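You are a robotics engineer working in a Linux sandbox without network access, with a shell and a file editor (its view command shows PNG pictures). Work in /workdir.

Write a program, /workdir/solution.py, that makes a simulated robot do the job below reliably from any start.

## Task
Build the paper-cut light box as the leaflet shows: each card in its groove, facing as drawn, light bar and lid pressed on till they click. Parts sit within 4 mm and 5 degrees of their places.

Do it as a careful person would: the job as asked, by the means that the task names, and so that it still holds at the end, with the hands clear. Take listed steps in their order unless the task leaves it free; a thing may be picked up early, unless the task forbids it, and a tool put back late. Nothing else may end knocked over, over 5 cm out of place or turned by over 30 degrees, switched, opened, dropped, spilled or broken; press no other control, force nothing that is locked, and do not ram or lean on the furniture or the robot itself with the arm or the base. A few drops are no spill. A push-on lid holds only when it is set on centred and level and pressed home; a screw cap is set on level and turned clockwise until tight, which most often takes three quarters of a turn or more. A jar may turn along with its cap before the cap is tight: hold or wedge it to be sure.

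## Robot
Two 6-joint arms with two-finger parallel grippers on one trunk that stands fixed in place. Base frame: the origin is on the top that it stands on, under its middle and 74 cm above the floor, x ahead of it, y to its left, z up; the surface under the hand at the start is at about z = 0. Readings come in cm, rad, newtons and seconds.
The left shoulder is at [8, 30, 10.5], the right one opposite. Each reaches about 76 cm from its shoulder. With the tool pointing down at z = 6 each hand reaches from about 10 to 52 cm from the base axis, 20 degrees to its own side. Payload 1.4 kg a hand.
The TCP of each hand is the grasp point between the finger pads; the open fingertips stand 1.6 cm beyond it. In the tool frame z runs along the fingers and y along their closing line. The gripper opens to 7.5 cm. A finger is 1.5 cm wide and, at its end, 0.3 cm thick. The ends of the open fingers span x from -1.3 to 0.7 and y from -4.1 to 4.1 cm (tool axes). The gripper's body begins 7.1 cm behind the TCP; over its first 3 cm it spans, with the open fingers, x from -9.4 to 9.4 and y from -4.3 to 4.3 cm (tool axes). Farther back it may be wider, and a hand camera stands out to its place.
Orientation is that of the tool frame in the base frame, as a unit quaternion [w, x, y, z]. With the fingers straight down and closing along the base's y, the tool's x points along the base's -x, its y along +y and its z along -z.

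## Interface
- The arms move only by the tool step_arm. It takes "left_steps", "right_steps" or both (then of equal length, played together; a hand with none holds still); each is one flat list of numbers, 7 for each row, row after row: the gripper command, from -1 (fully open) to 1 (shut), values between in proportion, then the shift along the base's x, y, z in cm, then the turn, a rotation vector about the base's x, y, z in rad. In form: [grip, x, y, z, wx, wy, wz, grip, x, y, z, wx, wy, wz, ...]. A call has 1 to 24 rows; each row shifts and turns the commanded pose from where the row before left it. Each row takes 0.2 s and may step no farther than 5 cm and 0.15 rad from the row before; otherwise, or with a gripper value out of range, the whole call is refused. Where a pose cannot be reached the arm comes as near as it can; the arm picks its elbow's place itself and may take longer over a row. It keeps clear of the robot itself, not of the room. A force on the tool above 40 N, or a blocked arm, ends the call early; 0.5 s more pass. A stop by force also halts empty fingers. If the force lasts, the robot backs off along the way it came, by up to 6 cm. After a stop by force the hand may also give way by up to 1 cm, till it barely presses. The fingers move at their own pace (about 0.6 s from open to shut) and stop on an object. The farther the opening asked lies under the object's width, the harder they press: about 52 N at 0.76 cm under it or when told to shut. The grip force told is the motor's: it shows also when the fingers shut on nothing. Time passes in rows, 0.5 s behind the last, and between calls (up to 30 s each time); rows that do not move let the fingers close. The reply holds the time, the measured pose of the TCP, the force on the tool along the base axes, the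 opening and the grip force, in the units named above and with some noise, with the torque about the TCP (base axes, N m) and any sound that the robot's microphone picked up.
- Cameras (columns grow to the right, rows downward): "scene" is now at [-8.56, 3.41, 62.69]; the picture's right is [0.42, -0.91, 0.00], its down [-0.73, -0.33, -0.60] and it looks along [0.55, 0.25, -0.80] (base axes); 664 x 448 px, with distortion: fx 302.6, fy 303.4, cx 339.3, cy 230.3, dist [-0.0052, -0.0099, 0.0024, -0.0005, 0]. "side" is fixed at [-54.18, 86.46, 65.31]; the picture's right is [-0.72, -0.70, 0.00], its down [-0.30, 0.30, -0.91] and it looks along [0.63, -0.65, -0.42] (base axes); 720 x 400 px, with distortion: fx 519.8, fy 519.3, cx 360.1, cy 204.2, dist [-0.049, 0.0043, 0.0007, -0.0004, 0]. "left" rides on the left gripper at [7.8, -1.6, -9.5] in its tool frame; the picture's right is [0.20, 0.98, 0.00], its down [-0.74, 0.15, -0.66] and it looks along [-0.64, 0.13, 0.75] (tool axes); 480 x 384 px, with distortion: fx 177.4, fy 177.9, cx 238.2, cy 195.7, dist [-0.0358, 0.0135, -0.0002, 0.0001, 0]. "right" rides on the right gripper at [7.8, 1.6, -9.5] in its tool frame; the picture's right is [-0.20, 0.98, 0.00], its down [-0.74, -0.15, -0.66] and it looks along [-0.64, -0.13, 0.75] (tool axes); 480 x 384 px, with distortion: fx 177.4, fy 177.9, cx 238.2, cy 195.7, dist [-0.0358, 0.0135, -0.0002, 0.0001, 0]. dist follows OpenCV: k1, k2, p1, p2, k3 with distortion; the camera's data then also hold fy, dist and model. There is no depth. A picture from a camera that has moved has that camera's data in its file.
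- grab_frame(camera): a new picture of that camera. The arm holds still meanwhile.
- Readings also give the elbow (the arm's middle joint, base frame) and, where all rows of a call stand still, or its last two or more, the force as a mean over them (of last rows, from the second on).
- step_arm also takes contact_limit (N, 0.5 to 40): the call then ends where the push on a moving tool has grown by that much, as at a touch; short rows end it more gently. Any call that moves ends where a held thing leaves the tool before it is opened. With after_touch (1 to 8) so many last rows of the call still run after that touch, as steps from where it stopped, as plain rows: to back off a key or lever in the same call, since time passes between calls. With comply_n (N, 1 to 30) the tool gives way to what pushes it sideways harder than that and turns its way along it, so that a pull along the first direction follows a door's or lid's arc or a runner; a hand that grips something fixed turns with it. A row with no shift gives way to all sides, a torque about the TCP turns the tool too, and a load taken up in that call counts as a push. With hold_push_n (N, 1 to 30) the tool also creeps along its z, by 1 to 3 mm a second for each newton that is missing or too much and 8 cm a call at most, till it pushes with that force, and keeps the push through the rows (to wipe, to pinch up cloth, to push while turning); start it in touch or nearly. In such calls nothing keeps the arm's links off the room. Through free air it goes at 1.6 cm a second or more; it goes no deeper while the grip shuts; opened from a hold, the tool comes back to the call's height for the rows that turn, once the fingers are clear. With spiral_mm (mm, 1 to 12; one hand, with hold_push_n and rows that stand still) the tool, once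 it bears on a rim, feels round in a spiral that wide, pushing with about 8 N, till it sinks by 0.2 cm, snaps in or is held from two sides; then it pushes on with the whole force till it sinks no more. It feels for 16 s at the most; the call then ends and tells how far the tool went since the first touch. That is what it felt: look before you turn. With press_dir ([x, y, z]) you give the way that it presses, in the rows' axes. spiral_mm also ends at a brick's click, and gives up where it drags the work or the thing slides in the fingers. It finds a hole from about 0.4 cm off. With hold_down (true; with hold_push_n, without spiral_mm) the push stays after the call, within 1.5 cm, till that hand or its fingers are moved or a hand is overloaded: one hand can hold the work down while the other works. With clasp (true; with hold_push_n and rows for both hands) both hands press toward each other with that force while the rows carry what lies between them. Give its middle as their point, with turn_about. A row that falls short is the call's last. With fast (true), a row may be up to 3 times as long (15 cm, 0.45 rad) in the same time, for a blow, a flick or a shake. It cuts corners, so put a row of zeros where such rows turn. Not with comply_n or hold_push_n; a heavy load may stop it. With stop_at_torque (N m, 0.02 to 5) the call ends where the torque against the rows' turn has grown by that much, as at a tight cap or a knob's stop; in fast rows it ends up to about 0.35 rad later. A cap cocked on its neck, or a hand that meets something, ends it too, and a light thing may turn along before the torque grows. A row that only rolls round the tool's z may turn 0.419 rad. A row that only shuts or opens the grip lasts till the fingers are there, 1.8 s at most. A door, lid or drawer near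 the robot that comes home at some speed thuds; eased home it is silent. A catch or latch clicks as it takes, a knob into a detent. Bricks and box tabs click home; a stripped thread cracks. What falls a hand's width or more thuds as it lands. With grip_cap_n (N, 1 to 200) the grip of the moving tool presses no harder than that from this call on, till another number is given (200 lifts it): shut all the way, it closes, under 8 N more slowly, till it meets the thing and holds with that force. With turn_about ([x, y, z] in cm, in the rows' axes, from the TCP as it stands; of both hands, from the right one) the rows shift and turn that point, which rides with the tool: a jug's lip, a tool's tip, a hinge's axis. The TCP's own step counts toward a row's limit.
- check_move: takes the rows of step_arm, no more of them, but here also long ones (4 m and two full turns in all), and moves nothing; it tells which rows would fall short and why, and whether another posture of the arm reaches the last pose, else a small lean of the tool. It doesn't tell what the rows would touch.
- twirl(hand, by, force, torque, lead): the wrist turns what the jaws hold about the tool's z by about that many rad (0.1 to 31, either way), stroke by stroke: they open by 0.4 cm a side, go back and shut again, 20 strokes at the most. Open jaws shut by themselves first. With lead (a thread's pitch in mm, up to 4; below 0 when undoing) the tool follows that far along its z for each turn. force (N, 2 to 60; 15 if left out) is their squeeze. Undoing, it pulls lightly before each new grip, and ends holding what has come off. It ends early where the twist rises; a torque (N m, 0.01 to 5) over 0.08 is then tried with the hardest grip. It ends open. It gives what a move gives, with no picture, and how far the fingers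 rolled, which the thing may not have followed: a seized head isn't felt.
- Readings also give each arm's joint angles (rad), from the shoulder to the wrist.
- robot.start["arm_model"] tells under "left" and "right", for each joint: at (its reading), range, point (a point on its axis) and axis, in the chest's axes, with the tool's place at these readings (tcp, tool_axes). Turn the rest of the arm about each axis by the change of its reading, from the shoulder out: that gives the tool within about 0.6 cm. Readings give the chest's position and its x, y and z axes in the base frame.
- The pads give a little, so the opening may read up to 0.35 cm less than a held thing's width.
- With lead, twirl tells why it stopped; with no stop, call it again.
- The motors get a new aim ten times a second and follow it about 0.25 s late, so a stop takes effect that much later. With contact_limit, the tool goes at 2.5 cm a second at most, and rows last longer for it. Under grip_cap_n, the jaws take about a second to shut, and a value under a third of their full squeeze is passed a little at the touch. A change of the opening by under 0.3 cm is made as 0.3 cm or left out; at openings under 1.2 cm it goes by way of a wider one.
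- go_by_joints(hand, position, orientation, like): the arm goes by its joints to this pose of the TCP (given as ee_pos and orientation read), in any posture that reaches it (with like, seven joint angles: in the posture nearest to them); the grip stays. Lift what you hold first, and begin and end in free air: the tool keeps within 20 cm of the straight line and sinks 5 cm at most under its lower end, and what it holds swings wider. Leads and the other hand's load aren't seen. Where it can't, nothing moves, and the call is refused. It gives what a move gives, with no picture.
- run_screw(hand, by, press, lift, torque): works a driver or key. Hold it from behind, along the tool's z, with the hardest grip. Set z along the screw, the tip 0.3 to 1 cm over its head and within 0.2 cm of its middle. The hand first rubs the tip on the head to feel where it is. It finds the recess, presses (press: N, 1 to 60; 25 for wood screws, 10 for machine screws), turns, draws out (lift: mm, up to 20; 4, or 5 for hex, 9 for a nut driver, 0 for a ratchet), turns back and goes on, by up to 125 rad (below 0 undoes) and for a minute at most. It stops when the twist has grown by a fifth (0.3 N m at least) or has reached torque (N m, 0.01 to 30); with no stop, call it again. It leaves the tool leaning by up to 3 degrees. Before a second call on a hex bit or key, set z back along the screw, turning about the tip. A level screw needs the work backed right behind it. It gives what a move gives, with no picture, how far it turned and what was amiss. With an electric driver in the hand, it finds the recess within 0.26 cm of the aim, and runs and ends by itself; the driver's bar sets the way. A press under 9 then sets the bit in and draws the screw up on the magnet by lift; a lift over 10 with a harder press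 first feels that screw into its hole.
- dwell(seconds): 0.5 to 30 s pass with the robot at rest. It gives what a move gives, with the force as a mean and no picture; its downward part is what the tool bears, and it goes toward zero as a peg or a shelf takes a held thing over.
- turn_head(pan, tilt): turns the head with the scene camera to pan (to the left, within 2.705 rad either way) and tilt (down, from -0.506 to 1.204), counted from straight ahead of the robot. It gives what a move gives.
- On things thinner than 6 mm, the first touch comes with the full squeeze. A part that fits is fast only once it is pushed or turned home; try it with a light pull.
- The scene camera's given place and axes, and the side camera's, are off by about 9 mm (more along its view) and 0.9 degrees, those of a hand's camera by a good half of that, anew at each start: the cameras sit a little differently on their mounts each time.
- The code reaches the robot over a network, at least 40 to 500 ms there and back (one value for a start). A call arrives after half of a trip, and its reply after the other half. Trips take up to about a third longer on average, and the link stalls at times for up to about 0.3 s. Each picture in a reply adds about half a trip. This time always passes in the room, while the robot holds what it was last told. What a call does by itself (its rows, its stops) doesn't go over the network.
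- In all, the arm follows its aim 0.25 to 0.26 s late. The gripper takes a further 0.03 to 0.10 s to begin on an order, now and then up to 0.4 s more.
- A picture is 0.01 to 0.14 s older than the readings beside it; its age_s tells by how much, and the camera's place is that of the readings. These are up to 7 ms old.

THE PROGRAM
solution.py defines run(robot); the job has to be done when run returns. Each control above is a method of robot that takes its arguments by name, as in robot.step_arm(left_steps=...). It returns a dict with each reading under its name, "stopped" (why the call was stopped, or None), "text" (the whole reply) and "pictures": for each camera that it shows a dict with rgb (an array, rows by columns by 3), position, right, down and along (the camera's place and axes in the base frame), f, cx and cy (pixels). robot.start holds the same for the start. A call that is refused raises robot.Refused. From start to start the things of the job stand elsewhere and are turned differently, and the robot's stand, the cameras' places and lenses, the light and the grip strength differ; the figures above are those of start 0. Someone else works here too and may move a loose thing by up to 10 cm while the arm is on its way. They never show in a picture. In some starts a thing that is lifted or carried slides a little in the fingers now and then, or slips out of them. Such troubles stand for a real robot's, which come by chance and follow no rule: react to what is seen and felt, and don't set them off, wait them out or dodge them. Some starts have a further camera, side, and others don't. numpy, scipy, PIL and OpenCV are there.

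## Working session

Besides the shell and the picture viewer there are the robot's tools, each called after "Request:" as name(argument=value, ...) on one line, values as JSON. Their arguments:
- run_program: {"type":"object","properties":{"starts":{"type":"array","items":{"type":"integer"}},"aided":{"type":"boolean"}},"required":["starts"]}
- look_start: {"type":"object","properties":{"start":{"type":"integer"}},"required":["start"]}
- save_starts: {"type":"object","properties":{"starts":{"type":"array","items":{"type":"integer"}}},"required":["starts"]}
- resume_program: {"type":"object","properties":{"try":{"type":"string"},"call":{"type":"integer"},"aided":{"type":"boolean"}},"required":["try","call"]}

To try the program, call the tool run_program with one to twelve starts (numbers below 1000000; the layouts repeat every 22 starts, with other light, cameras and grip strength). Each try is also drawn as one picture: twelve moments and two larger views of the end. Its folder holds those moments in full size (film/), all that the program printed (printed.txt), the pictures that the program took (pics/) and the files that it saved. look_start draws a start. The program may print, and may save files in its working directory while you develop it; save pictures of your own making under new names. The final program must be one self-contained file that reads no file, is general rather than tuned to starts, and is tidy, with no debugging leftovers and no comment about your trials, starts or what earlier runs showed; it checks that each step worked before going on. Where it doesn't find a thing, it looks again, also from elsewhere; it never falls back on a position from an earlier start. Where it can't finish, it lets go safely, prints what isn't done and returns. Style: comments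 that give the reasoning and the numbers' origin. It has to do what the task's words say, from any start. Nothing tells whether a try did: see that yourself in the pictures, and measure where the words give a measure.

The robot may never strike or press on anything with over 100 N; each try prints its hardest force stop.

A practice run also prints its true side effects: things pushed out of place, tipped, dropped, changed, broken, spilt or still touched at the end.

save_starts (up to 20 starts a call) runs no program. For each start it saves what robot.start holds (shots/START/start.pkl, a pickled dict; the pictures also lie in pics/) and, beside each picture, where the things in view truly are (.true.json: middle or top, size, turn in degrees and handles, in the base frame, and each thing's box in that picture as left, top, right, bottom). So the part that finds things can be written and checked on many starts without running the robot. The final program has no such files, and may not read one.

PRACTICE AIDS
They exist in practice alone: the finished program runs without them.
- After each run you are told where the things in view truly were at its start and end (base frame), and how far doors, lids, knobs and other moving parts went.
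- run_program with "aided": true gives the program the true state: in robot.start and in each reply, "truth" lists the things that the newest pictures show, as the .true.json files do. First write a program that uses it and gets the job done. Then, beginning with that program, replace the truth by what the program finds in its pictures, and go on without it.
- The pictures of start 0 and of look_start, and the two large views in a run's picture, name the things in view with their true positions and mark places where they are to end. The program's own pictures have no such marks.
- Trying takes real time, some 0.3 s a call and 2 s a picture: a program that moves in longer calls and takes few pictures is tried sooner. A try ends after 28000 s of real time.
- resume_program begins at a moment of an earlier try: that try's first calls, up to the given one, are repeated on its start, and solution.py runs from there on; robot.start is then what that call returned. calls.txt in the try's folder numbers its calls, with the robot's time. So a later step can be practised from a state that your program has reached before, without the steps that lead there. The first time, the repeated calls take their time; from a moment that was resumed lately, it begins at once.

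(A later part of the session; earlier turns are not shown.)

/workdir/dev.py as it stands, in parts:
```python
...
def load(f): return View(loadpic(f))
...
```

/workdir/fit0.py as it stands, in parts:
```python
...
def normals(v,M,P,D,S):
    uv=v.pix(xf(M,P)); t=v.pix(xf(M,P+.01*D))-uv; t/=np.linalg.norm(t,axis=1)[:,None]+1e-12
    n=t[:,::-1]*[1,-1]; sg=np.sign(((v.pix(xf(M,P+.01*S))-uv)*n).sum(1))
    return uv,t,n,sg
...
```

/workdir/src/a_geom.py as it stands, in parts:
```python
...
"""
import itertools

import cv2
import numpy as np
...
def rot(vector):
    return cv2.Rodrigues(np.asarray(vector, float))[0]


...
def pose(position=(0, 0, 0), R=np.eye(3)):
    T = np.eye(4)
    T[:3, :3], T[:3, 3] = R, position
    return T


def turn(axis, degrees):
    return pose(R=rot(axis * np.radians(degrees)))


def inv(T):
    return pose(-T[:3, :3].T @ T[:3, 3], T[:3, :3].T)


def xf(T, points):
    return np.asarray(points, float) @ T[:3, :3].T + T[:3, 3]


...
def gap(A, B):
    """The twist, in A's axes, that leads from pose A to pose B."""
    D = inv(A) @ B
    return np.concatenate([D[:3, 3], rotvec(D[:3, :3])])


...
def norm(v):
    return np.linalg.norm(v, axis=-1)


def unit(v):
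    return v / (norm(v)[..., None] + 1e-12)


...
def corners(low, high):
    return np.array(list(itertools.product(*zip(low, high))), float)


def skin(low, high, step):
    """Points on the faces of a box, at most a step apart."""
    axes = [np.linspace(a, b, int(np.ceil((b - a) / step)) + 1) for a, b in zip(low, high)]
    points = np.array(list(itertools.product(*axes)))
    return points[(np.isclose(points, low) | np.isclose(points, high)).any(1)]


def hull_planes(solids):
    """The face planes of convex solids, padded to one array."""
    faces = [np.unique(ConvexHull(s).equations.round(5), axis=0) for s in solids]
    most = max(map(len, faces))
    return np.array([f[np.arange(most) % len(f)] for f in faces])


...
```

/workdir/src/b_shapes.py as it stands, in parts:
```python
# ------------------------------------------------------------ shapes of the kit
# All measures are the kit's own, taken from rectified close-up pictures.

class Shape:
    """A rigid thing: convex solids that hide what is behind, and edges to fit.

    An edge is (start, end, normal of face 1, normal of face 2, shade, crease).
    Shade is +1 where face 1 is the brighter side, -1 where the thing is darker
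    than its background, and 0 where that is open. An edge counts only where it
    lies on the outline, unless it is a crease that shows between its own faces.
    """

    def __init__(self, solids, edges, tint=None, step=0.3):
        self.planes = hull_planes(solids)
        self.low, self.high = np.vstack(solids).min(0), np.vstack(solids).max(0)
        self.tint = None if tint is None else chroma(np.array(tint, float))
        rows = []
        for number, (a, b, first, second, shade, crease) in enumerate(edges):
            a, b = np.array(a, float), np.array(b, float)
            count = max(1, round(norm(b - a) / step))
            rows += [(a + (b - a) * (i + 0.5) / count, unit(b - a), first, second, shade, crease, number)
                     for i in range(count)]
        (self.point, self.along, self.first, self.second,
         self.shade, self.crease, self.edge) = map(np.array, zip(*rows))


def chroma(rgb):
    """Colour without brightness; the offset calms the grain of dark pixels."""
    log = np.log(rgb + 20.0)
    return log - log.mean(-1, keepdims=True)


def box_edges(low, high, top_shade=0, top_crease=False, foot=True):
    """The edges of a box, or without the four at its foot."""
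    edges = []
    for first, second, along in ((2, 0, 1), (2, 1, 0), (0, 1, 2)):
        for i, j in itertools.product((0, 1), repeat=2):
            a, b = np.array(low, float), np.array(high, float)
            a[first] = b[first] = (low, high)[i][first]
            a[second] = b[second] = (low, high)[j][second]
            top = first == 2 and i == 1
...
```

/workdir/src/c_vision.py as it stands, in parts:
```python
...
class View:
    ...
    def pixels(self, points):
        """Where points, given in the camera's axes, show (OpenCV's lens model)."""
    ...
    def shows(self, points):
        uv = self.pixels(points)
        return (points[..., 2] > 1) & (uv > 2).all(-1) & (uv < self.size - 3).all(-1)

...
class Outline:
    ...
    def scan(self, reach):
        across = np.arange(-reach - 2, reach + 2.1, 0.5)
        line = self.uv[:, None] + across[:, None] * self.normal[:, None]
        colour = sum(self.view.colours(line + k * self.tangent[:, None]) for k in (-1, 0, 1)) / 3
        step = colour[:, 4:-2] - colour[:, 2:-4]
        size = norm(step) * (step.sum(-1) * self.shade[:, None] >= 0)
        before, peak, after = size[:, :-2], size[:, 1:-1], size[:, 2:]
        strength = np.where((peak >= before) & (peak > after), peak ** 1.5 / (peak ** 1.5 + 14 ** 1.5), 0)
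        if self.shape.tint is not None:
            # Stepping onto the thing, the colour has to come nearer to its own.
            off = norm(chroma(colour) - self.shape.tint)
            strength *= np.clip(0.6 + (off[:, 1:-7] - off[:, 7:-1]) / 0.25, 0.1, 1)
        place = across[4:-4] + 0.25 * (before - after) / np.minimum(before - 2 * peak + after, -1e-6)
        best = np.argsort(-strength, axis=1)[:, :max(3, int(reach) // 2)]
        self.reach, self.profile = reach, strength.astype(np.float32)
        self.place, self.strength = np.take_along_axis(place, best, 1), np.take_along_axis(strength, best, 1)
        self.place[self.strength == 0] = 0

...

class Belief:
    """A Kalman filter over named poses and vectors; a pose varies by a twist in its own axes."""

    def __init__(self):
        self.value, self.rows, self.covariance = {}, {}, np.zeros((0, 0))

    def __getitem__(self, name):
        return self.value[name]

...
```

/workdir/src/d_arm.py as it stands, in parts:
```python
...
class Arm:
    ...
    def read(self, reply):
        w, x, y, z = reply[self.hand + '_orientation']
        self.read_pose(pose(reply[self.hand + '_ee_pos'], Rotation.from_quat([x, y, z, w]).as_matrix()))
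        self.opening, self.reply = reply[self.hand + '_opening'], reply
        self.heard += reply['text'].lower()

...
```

View /workdir/v/a.png

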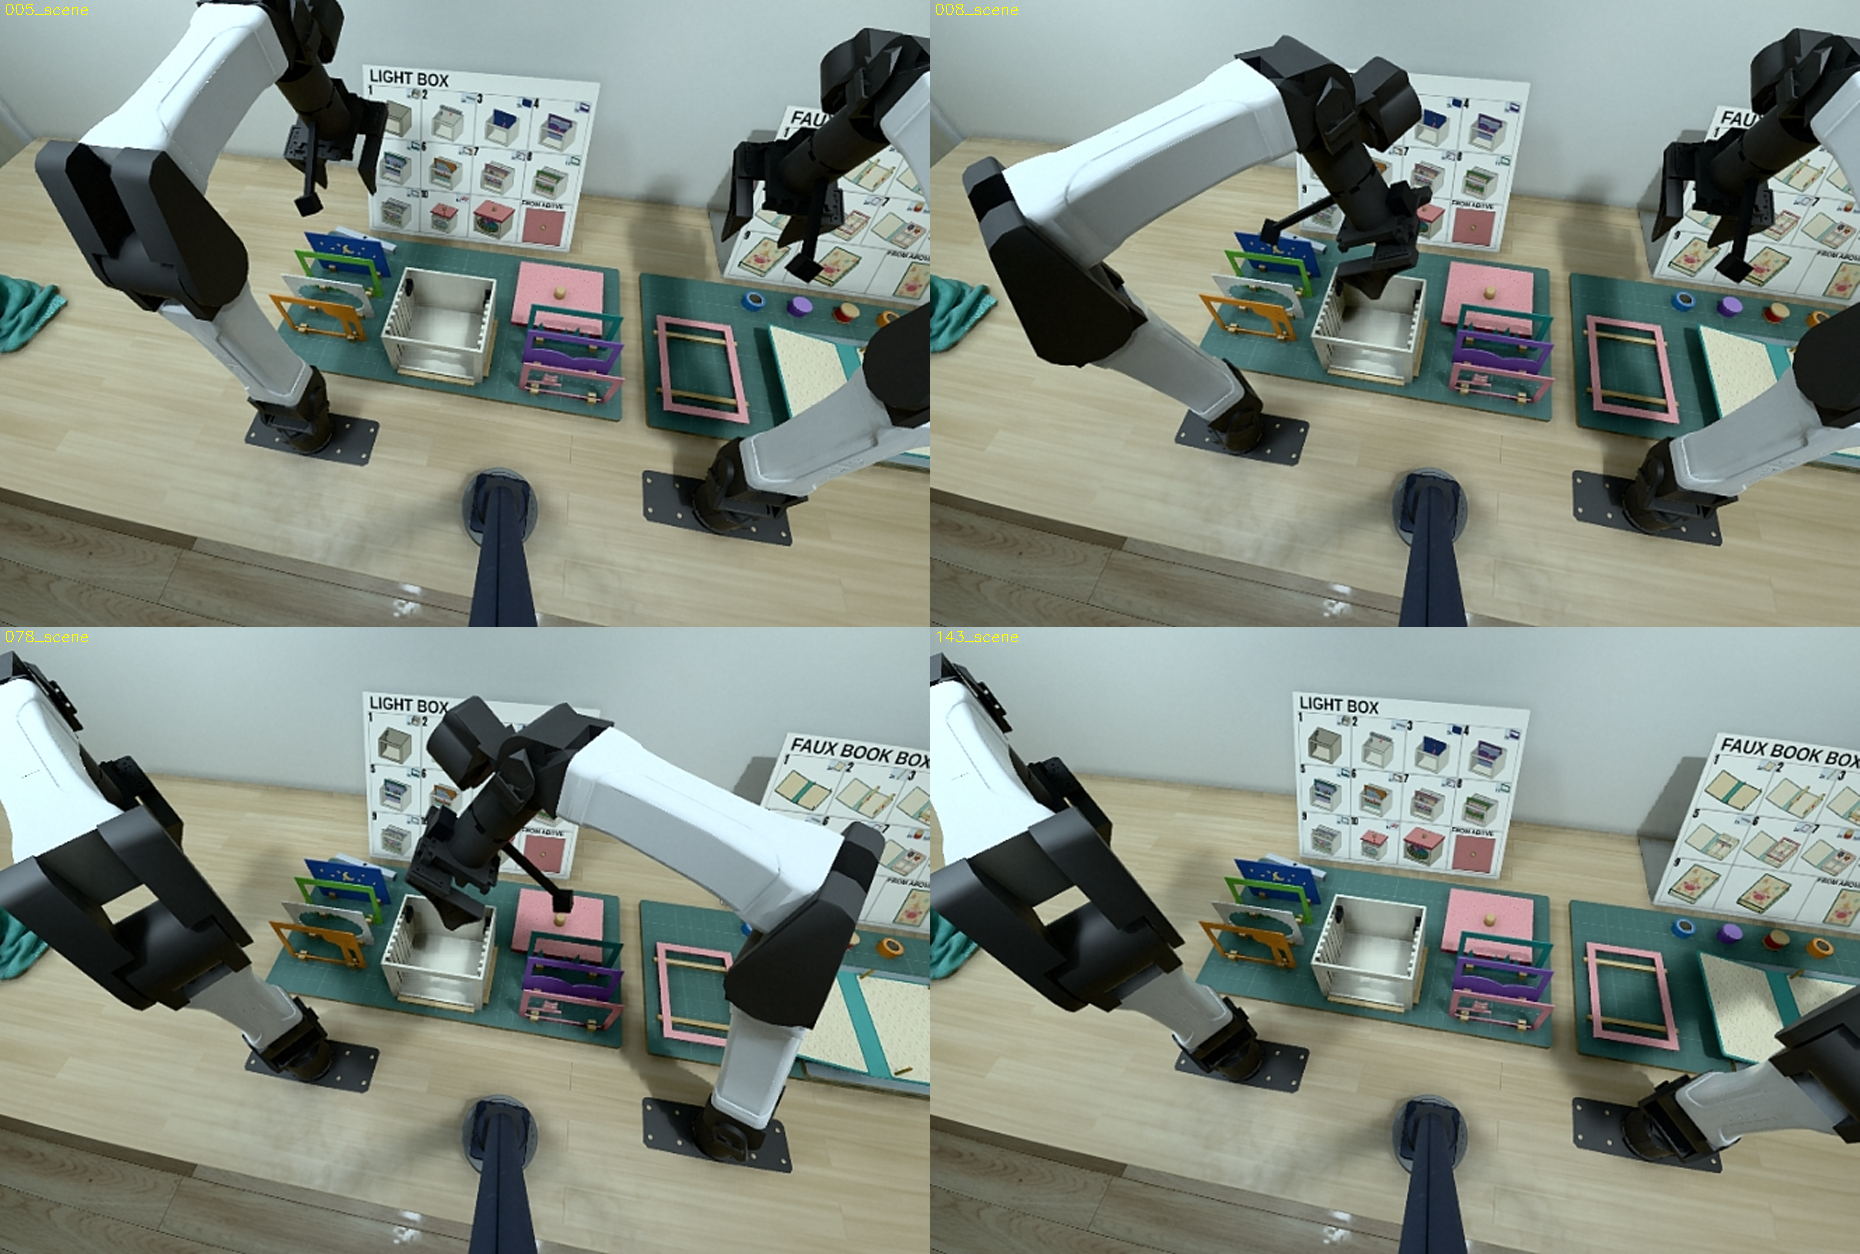

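```bash
cd /workdir && cat src/e3.py | head -40; python - <<'E'
s=open('src/a_geom.py').read()
s=s.replace("import itertools\n","import itertools\nfrom collections import namedtuple\n")
a=s.index('def skin'); b=s.index('def hull_planes')
s=s[:a]+'''def boxes(*spans):
    """Boxes given by opposite corners, as matrices that stretch and shift a cube of side 2."""
    return np.array([pose(np.add(a, b) / 2, np.diag(np.abs(np.subtract(b, a)) / 2)) for a, b in spans])


def box_distance(A, B):
    """How far boxes are apart at least, by the best of their 15 separating axes."""
    A, B = np.broadcast_arrays(A, B)
    a, b = A[..., :3, :3].swapaxes(-1, -2), B[..., :3, :3].swapaxes(-1, -2)
    crossed = np.cross(a[..., :, None, :], b[..., None, :, :]).reshape(a.shape[:-2] + (9, 3))
    axes = unit(np.concatenate([a, b, crossed], -2))
    reach = np.abs(axes @ np.concatenate([A[..., :3, :3], B[..., :3, :3]], -1)).sum(-1)
    return (np.abs(axes @ (A - B)[..., :3, 3:])[..., 0] - reach).max(-1)


'''+s[b:]
s=s.replace('''def hull_planes(solids):
    """The face planes of convex solids, padded to one array."""
''','''def box_corners(stack):
    return [xf(box, corners((-1, -1, -1), (1, 1, 1))) for box in stack]


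def hull_planes(solids):
    """The face planes of convex solids, padded to one array."""
''')
open('src/a_geom.py','w').write(s)

open('src/b_shapes.py','w').write('''# ------------------------------------------------------------ shapes of the kit
# All measures and colours are the kit's own, taken from rectified close-ups.

# An edge lies between two faces, given by their normals. It counts only on the
# outline, unless it is a crease, which shows between its own faces too. Shade
# is +1 where the first face is the brighter side and -1 where the thing is
# darker than its background; tint is the colour on the thing's side.
Edge = namedtuple('Edge', 'start end first second shade crease tint', defaults=(0, False, (np.nan,) * 3))


class Shape:
    """A rigid thing: convex solids, edges to fit, and pairs of points (one on it,
    one just off it) by which to search for its colour."""

    def __init__(self, solids, edges, colour=None, probes=None, step=0.3):
        self.planes, self.colour, self.probes = hull_planes(solids), colour, probes
        self.boxes = boxes(*[(solid.min(0), solid.max(0)) for solid in solids])
        self.low, self.high = np.vstack(solids).min(0), np.vstack(solids).max(0)
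        rows = []
        for number, edge in enumerate(edges):
            a, b = np.array(edge.start, float), np.array(edge.end, float)
            count = max(1, round(norm(b - a) / step))
            rows += [(a + (b - a) * (i + 0.5) / count, unit(b - a), number, *edge[2:]) for i in range(count)]
        (self.point, self.along, self.edge, self.first, self.second,
         self.shade, self.crease, self.tint) = map(np.array, zip(*rows))


def chroma(rgb):
    """Colour without brightness; the offset calms the grain of dark pixels."""
    log = np.log(np.add(rgb, 20.0))
    return log - log.mean(-1, keepdims=True)


def box_edges(low, high):
    """The top, upright and foot edges of a box."""
    top, upright, foot = [], [], []
    for first, second in ((2, 0), (2, 1), (0, 1)):
        for i, j in itertools.product((0, 1), repeat=2):
            a, b = np.array(low, float), np.array(high, float)
            a[first] = b[first] = (low, high)[i][first]
            a[second] = b[second] = (low, high)[j][second]
            group = upright if first == 0 else top if i else foot
            group.append(Edge(a, b, np.eye(3)[first] * (2 * i - 1), np.eye(3)[second] * (2 * j - 1)))
    return top, upright, foot


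def styled(edges, **style):
    return [edge._replace(**style) for edge in edges]


def astride(edges, inward, outward):
    """Probes every 1.5 cm along edges, so far in from and out beyond their second face."""
    return np.array([(point - inward * edge.second, point + outward * edge.second) for edge in edges
                     for point in np.linspace(edge.start, edge.end, int(norm(edge.end - edge.start) / 1.5) + 4)[1:-1]])


# The case's axes: origin in the middle of its foot, x from the window to the
# back wall, z up. The other parts' axes are parallel to these once in place.
MAT = 0.9                                          # height of the cutting mat
CASE_X, CASE_Y, RIM, WALL = 6.7, 7.5, 10.6, 0.4
INNER_X, INNER_Y, RIB_Y = CASE_X - WALL, CASE_Y - WALL, 6.6
GROOVES = [2.1 - 1.3 * i for i in range(7)]        # x, from back to front
GROOVE_HALF = 0.14
WINDOW_Y, WINDOW_LOW, WINDOW_HIGH = 6.25, 1.2, 9.2
CARD_X, CARD_Y, CARD_Z = 0.1, 7.0, 10.0
BAR_X, BAR_Y, BAR_Z = 0.8, 6.95, 1.6
LID_X, LID_Y, LID_Z, KNOB_RADIUS, KNOB_TOP = 7.1, 7.9, 1.1, 0.9, 3.0
FINGERTIP = 1.65                                   # along the tool's z


def case_shape():
    """Light comes from above, so rim and ribs are brighter than what is beside them."""
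    top, upright, _ = box_edges((-CASE_X, -CASE_Y, 0.8), (CASE_X, CASE_Y, RIM))
    edges = styled(top, shade=1, crease=True) + upright
    walls = [((INNER_X, -CASE_Y, 0), (CASE_X, CASE_Y, RIM)),
             ((-CASE_X, -CASE_Y, WINDOW_HIGH), (-INNER_X, CASE_Y, RIM)),
             ((-CASE_X, -CASE_Y, 0), (-INNER_X, CASE_Y, WINDOW_LOW))]
    for s in (-1, 1):
        walls += [((-CASE_X, s * INNER_Y, 0), (CASE_X, s * CASE_Y, RIM)),
                  ((-CASE_X, s * WINDOW_Y, 0), (-INNER_X, s * CASE_Y, RIM)),
                  ((-CASE_X, s * RIB_Y, 0), (2.6, s * CASE_Y, RIM))]
        edges.append(Edge((s * INNER_X, -RIB_Y, RIM), (s * INNER_X, RIB_Y, RIM), Z, -s * X, 1, True))
        edges.append(Edge((2.7, s * INNER_Y, RIM), (INNER_X, s * INNER_Y, RIM), Z, -s * Y, 1, True))
        for x in GROOVES:
            for side in (-1, 1) if x > GROOVES[-1] else (1,):
                lip = x + side * GROOVE_HALF
                edges.append(Edge((lip, s * RIB_Y, 3), (lip, s * RIB_Y, RIM - 1), -s * Y, -side * X, 1, True))
    for x, face in ((-CASE_X, -X), (-INNER_X, X)):
        edges.append(Edge((x, -WINDOW_Y, WINDOW_HIGH), (x, WINDOW_Y, WINDOW_HIGH), face, -Z))
        edges += [Edge((x, s * WINDOW_Y, WINDOW_LOW), (x, s * WINDOW_Y, WINDOW_HIGH), face, -s * Y) for s in (-1, 1)]
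    probes = np.vstack([astride(top, WALL / 2, 0.6), astride(top, WALL / 2, -1.3)])
    return Shape([corners(*wall) for wall in walls], edges, (205, 197, 176), probes)


def card_shape(colour, sill=None, reach=6.0):
    """A card. Most are frames, open above their picture's sill from the left bar to y = -reach."""
    low, high, inner, lintel = (-CARD_X, -CARD_Y, 0), (CARD_X, CARD_Y, CARD_Z), CARD_Y - 1.0, CARD_Z - 1.4
    top, upright, foot = box_edges(low, high)
    edges, solids = top + upright + foot, [(low, high)]
    if sill is not None:
        solids = [(low, (CARD_X, CARD_Y, sill)), (low, (CARD_X, -reach, CARD_Z)),
                  ((-CARD_X, inner, 0), high), ((-CARD_X, -CARD_Y, lintel), high)]
        for s in (-1, 1):
            edges.append(Edge((s * CARD_X, -reach, lintel), (s * CARD_X, inner, lintel), s * X, -Z))
            edges += [Edge((s * CARD_X, end * inner, sill), (s * CARD_X, end * inner, lintel), s * X, -end * Y)
                      for end in ((-1, 1) if reach == inner else (1,))]
    probes = astride([top[0]._replace(second=Z)] + upright[:2], 0.55, 0.7)
    shape = Shape([corners(*solid) for solid in solids], styled(edges, tint=colour), colour, probes)
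    shape.boxes = boxes((low, high))
    return shape


def bar_shape():
    low, high, grey = (-BAR_X, -BAR_Y, 0), (BAR_X, BAR_Y, BAR_Z), (161, 161, 163)
    top, upright, foot = box_edges(low, high)
    edges = styled(top, crease=True) + upright + foot
    return Shape([corners(low, high)], edges, grey, astride(top, 0.5, 0.6))


def lid_shape():
    low, high, pink, red = (-LID_X, -LID_Y, 0), (LID_X, LID_Y, LID_Z), (218, 148, 148), (85, 5, 25)
    top, upright, foot = box_edges(low, high)
    knob = corners((-KNOB_RADIUS, -KNOB_RADIUS, LID_Z), (KNOB_RADIUS, KNOB_RADIUS, KNOB_TOP))
    edges = styled(top, crease=True, tint=pink) + styled(upright + foot, tint=red)
    return Shape([corners(low, high), knob], edges, pink, astride(top, 0.6, 0.6))


def finger_shape(side):
    """A finger in the tool's axes with the jaws shut: a plate that thickens from
    its tip, straight on the camera's side and slanted on the other."""
    levels = ((FINGERTIP, 0.23, -0.69), (0.4, 0.45, -1.6), (-0.9, 0.67, -2.54),      # z, thickness, slanted side's x
              (-2.3, 1.22, -3.55), (-5, 2.29, -5.5), (-6.5, 2.4, -9.4))
    straight = [(0.635, side * thickness, z) for z, thickness, _ in levels]
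    slanted = [(x, 0, z) for z, _, x in levels]
    edges = [Edge(straight[0], straight[2], X, side * Y), Edge(straight[2], straight[4], X, side * Y),
             Edge(slanted[0], slanted[3], -side * Y, -X)]
    cuts = [corners(a, b) for a, b in zip(slanted, straight)]
    return Shape([np.vstack(pair) for pair in zip(cuts, cuts[1:])], styled(edges, shade=-1, crease=True), step=0.15)


# The cards in the leaflet's order, from the back groove to the front one.
CARDS = {'sky': card_shape((5, 36, 80)),
         'hill': card_shape((72, 44, 96), sill=6),
         'fir': card_shape((18, 78, 74), sill=6),
         'tree': card_shape((130, 73, 6), sill=1, reach=1.5),
         'owl': card_shape((148, 88, 97), sill=1),
         'grass': card_shape((50, 92, 24), sill=2),
         'mount': card_shape((115, 111, 99))}
SHAPES = {'case': case_shape(), 'bar': bar_shape(), **CARDS, 'lid': lid_shape()}
SEATS = {'bar': pose((4.0, 0, 7.9)), **{name: pose((x, 0, WALL)) for name, x in zip(CARDS, GROOVES)},
         'lid': pose((0, 0, RIM - 0.8))}
FINGERS = {side: finger_shape(side) for side in (-1, 1)}


''')
s=open('src/c_vision.py').read()
s=s.replace('''        if self.shape.tint is not None:
            # Stepping onto the thing, the colour has to come nearer to its own.
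            off = norm(chroma(colour) - self.shape.tint)
            strength *= np.clip(0.6 + (off[:, 1:-7] - off[:, 7:-1]) / 0.25, 0.1, 1)
''','''        # Stepping onto a tinted edge, the colour has to come nearer to the tint.
        off = norm(chroma(colour) - chroma(self.shape.tint[self.keep, None]))
        strength *= np.clip(0.7 + np.nan_to_num(off[:, 1:-7] - off[:, 7:-1], nan=1) / 0.25, 0.1, 1)
''')
s=s.replace('''class Belief:''','''def candidates(view, camera, shape):
    """The likeliest poses of a shape that stands on the mat, anywhere in the arms' reach."""
    # Between cameras and lights a colour varies by about 0.1 in chroma, a strong
    # one by more, and its brightness by a factor of 1.6.
    tint, light = chroma(shape.colour), np.log((view.image.mean(-1) + 20) / (np.mean(shape.colour) + 20))
    like = np.exp(-0.5 * ((norm(chroma(view.image) - tint) / (0.08 + 0.2 * norm(tint))) ** 2 + (light / 0.5) ** 2))

    def scores(places):
        turned = Rotation.from_rotvec(places[:, 2:] * Z).as_matrix()
        points = shape.probes.reshape(-1, 3) @ turned.swapaxes(1, 2) + (places * (1, 1, 0) + MAT * Z)[:, None]
        points = xf(inv(camera), points)
        column, row = np.moveaxis(np.clip(np.rint(view.pixels(points)), 0, view.size - 1).astype(int), -1, 0)
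        found = like[row, column] * view.shows(points)
        return np.clip(found[:, ::2] - found[:, 1::2], -0.2, 0.5).mean(1)

    spots = np.array(list(itertools.product(np.arange(10, 52, 0.6), np.arange(-55, 55, 0.6), [0])))
    places = [spots + yaw * Z for yaw in np.radians(np.arange(-90, 90, 6))]
    score, places = np.concatenate([scores(group) for group in places]), np.vstack(places)
    finer = np.array(list(itertools.product((-2, -1, 0, 1, 2), repeat=3))) * (0.15, 0.15, 0.025)
    for _ in range(6):
        near = places[score.argmax()] + finer
        x, y, yaw = near[scores(near).argmax()]
        yield pose((x, y, MAT), rot(yaw * Z)), scores(near).max()
        score[norm((places - (x, y, yaw)) * (1, 1, 5)) < 2] = -1


class Belief:''')
open('src/c_vision.py','w').write(s)
E
cat >> dev.py <<'E'
TN={'case':'light box case','bar':'battery light bar','lid':'light box lid','mount':'scalloped mount',**{n:n+' layer' for n in 'sky hill fir tree owl grass'.split()}}
def truth(s):
    t={t['name']:t for k in (s%22,s%22+22) for f in glob.glob(f'shots/{k}/pics/*.true.json') for t in json.load(open(f))['things']}
    return {n:pose(t[m]['centre'][:2]+[.9])@turn(Z,(t[m]['yaw']+180)%180-90) for n,m in TN.items() if m in t}
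E
cat > t13.py <<'E'
exec(open('dev.py').read())
for s in(0,5,14):
    tr=truth(s); v=load(f'runs/009_start{s}/pics/005_scene')
    for n,sh in SHAPES.items():
        t=time.time(); C=list(candidates(v,v.told,sh))
        print(s,n,'%.1fs'%(time.time()-t),' '.join('%.2f%s'%(sc,'*' if norm(gap(T,tr[n])*[1,1,1,5,5,5])<2 else '(%d,%d)'%tuple(T[:2,3])) for T,sc in C))
E
python t13.py
```

```text
def run(robot):
    log=[]
    np.set_printoptions(precision=2,suppress=True,linewidth=200)
    L=A(robot,'left',log)
    L.go([41,29,17],ry(-12)@DOWN)
    L.go([25,13,24],rz(-90)@ry(-33)@DOWN)
    D=np.array([8,19,19,20,19,18])*1e-3
    SG=np.array([1,1,-1,1,1,1])
    q0=L.qc.copy(); tip=np.r_[inv(L.ch.fk(q0))[:3,:3]@[0,0,-10],1]
    def play(qs):
        Ts=[L.ch.fk(x) for x in [L.qc]+list(qs)]
        rows=[[L.g,*(b[:3,3]-a[:3,3]),*rotvec(b[:3,:3]@a[:3,:3].T)] for a,b in zip(Ts,Ts[1:])]
        r=robot.step_arm(left_steps=[float(x) for r in rows for x in r]); L.qc=qs[-1].copy()
        L.q=np.array(r['left_joint angles'])[JOINTS]; L.T=pose(r['left_ee_pos'],R_of(r['left_orientation']))
        return r
    def rep(tag,q): print(tag,np.round((q-L.q)*1000).astype(int),'tip mm',10*((L.T-L.ch.fk(q))@tip)[:3],'fk',10*(L.T-L.ch.fk(L.q))[:3,3])
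    for k in range(5): play([q0]); rep('still',q0)
    rng=np.random.default_rng(0)
    for name,amps in [('d1',[(-1)**i*a for i,a in enumerate(np.linspace(2,.7,14))]),('d1b',[(-1)**i*a for i,a in enumerate(np.linspace(1.4,.6,20))]),('d2',[(-1)**i*a for i,a in enumerate(np.linspace(1.4,.7,10)) for _ in(0,1)])]:
        for k in range(7):
            q=q0+rng.normal(size=6)*.012
            play([q]+[q+a*D*SG for a in amps]+[q]); rep(name,q)
    bias=np.array([0,-5,-3,0,0,0])*1e-3
    for k in range(6):
        q=q0+rng.normal(size=6)*.012
        for it in range(3):
            e=q-L.q; s=np.where(np.abs(e)>.0015,np.sign(e),0)
            c=q+bias+s*D*.85 if it==0 else np.where(s==s0,c+e,q+bias+s*D*.85)
            c=np.where(s==0,q+bias,c); s0=s
            play([L.qc+(c-L.qc)*t for t in(.6,.85,1,1,1)]+[q+bias]); rep('ff%d'%it,q)
    print('descents')
    for mode in ('plain','ff','dith','dith','plain','ff','dith'):
        play([q0]);play([q0]+[q0+bias+(-1)**i*a*D*SG for i,a in enumerate(np.linspace(2,.7,14))]+[q0+bias]); rep(mode+' top',q0)
        for k in range(4):
            qa=L.ch.ik(pose([0,0,-.4*k])@L.ch.fk(q0),q0)[0]; q=L.ch.ik(pose([0,0,-.4*(k+1)])@L.ch.fk(q0),q0)[0]
            s=np.clip((q-qa)/.002,-1,1)
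            if mode=='plain': play([q+bias])
            if mode=='ff': play([qa+(q-qa)*t+bias+s*D for t in(0,.33,.66,1)])
            if mode=='dith': play([qa+(q-qa)*min(1,i/5)+bias+(-1)**i*a*D*SG for i,a in enumerate([1.3]*6+list(np.linspace(1.3,.7,8)))]+[q+bias])
            rep(mode,q)
0 case 10.5s 0.32* 0.22(21,13) 0.23(20,27) 0.21(35,-5) 0.20(20,29) 0.19(30,8)
0 bar 2.8s 0.44* 0.37(33,38) 0.37(48,2) 0.34(36,-54) 0.35(18,34) 0.36(32,24)
0 sky 2.6s 0.46* 0.25* 0.21(33,32) 0.24(38,33) 0.23* 0.22(37,38)
0 hill 2.7s 0.50* 0.29(24,-6) 0.25(20,-6) 0.28* 0.21(22,-6) 0.21(20,-5)
0 fir 2.7s 0.42* 0.24(33,31) 0.19(29,-6) 0.20(30,-6) 0.22* 0.21(37,34)
0 tree 2.8s 0.48* 0.21* 0.22(24,35) 0.20(20,33) 0.18(17,29) 0.19*
0 owl 2.8s 0.49* 0.36(38,-5) 0.32(50,3) 0.28(23,-29) 0.26(49,-2) 0.26(29,-26)
0 grass 2.8s 0.46* 0.26(34,35) 0.21(34,33) 0.21(35,36) 0.19(31,34) 0.17*
0 mount 2.8s 0.42(32,13) 0.43* 0.35(18,14) 0.36(38,8) 0.39(24,21) 0.35(18,45)
0 lid 4.6s 0.48* 0.35(42,-6) 0.31(25,-7) 0.29(26,-30) 0.27(39,-5) 0.27(29,-27)
5 case 10.2s 0.24(22,-22) 0.20(20,-22) 0.21* 0.21(23,-21) 0.19(33,-3) 0.19(42,-3)
5 bar 2.8s 0.40(48,1) 0.41(31,38) 0.39(31,40) 0.38(31,24) 0.34(48,3) 0.33(31,34)
5 sky 2.7s 0.46* 0.24(37,37) 0.22(30,31) 0.22* 0.24* 0.23(36,31)
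5 hill 2.7s 0.50* 0.30(25,-7) 0.27* 0.26(20,-6) 0.24(25,-6) 0.20(20,-6)
5 fir 2.8s 0.41* 0.25(24,-35) 0.23(30,-6) 0.21(26,-35) 0.22* 0.22(28,-1)
5 tree 2.7s 0.44* 0.25(22,35) 0.20* 0.19(20,34) 0.18(24,32) 0.18(16,26)
5 owl 2.7s 0.48* 0.35(36,-4) 0.31(50,3) 0.26(49,-2) 0.24(50,-2) 0.25(27,-4)
5 grass 2.7s 0.46* 0.24(33,35) 0.19(35,33) 0.19* 0.18(32,36) 0.21*
5 mount 2.8s 0.39(32,13) 0.33(31,14) 0.39(18,13) 0.31(11,21) 0.30(25,20) 0.31(24,20)
5 lid 5.0s 0.47* 0.29(42,-4) 0.26(29,-28) 0.25(27,-28) 0.26(27,-30) 0.26(37,-4)
14 case 10.5s 0.32* 0.23(31,-5) 0.21(20,12) 0.21(35,-5) 0.23(28,-5) 0.17(21,11)
14 bar 3.0s 0.37(31,37) 0.34(50,-7) 0.37(47,0) 0.32(47,8) 0.34(47,2) 0.34(47,25)
14 sky 2.8s 0.46* 0.22(35,29) 0.21(33,32) 0.22* 0.25* 0.21(30,29)
14 hill 2.9s 0.50* 0.29* 0.28* 0.26(20,-7) 0.23(25,-6) 0.23(21,-7)
14 fir 2.7s 0.42* 0.25(23,-36) 0.23(30,-8) 0.21(25,-36) 0.19(21,-36) 0.19(32,30)
14 tree 2.7s 0.45* 0.26* 0.19(20,32) 0.19(24,31) 0.17(16,29) 0.18(16,26)
14 owl 2.7s 0.49* 0.43(36,-5) 0.31(48,1) 0.31(27,-5) 0.27(30,-5) 0.27(18,-11)
14 grass 2.8s 0.46* 0.26* 0.20(34,31) 0.19(32,31) 0.19(31,30) 0.20(29,32)
14 mount 2.7s 0.44(31,11) 0.44* 0.36(25,20) 0.34(18,48) 0.37(18,12) 0.34(16,44)
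14 lid 4.8s 0.48* 0.29(26,-31) 0.29(42,-6) 0.26(36,-5) 0.27(25,-8) 0.27(29,-30)
```

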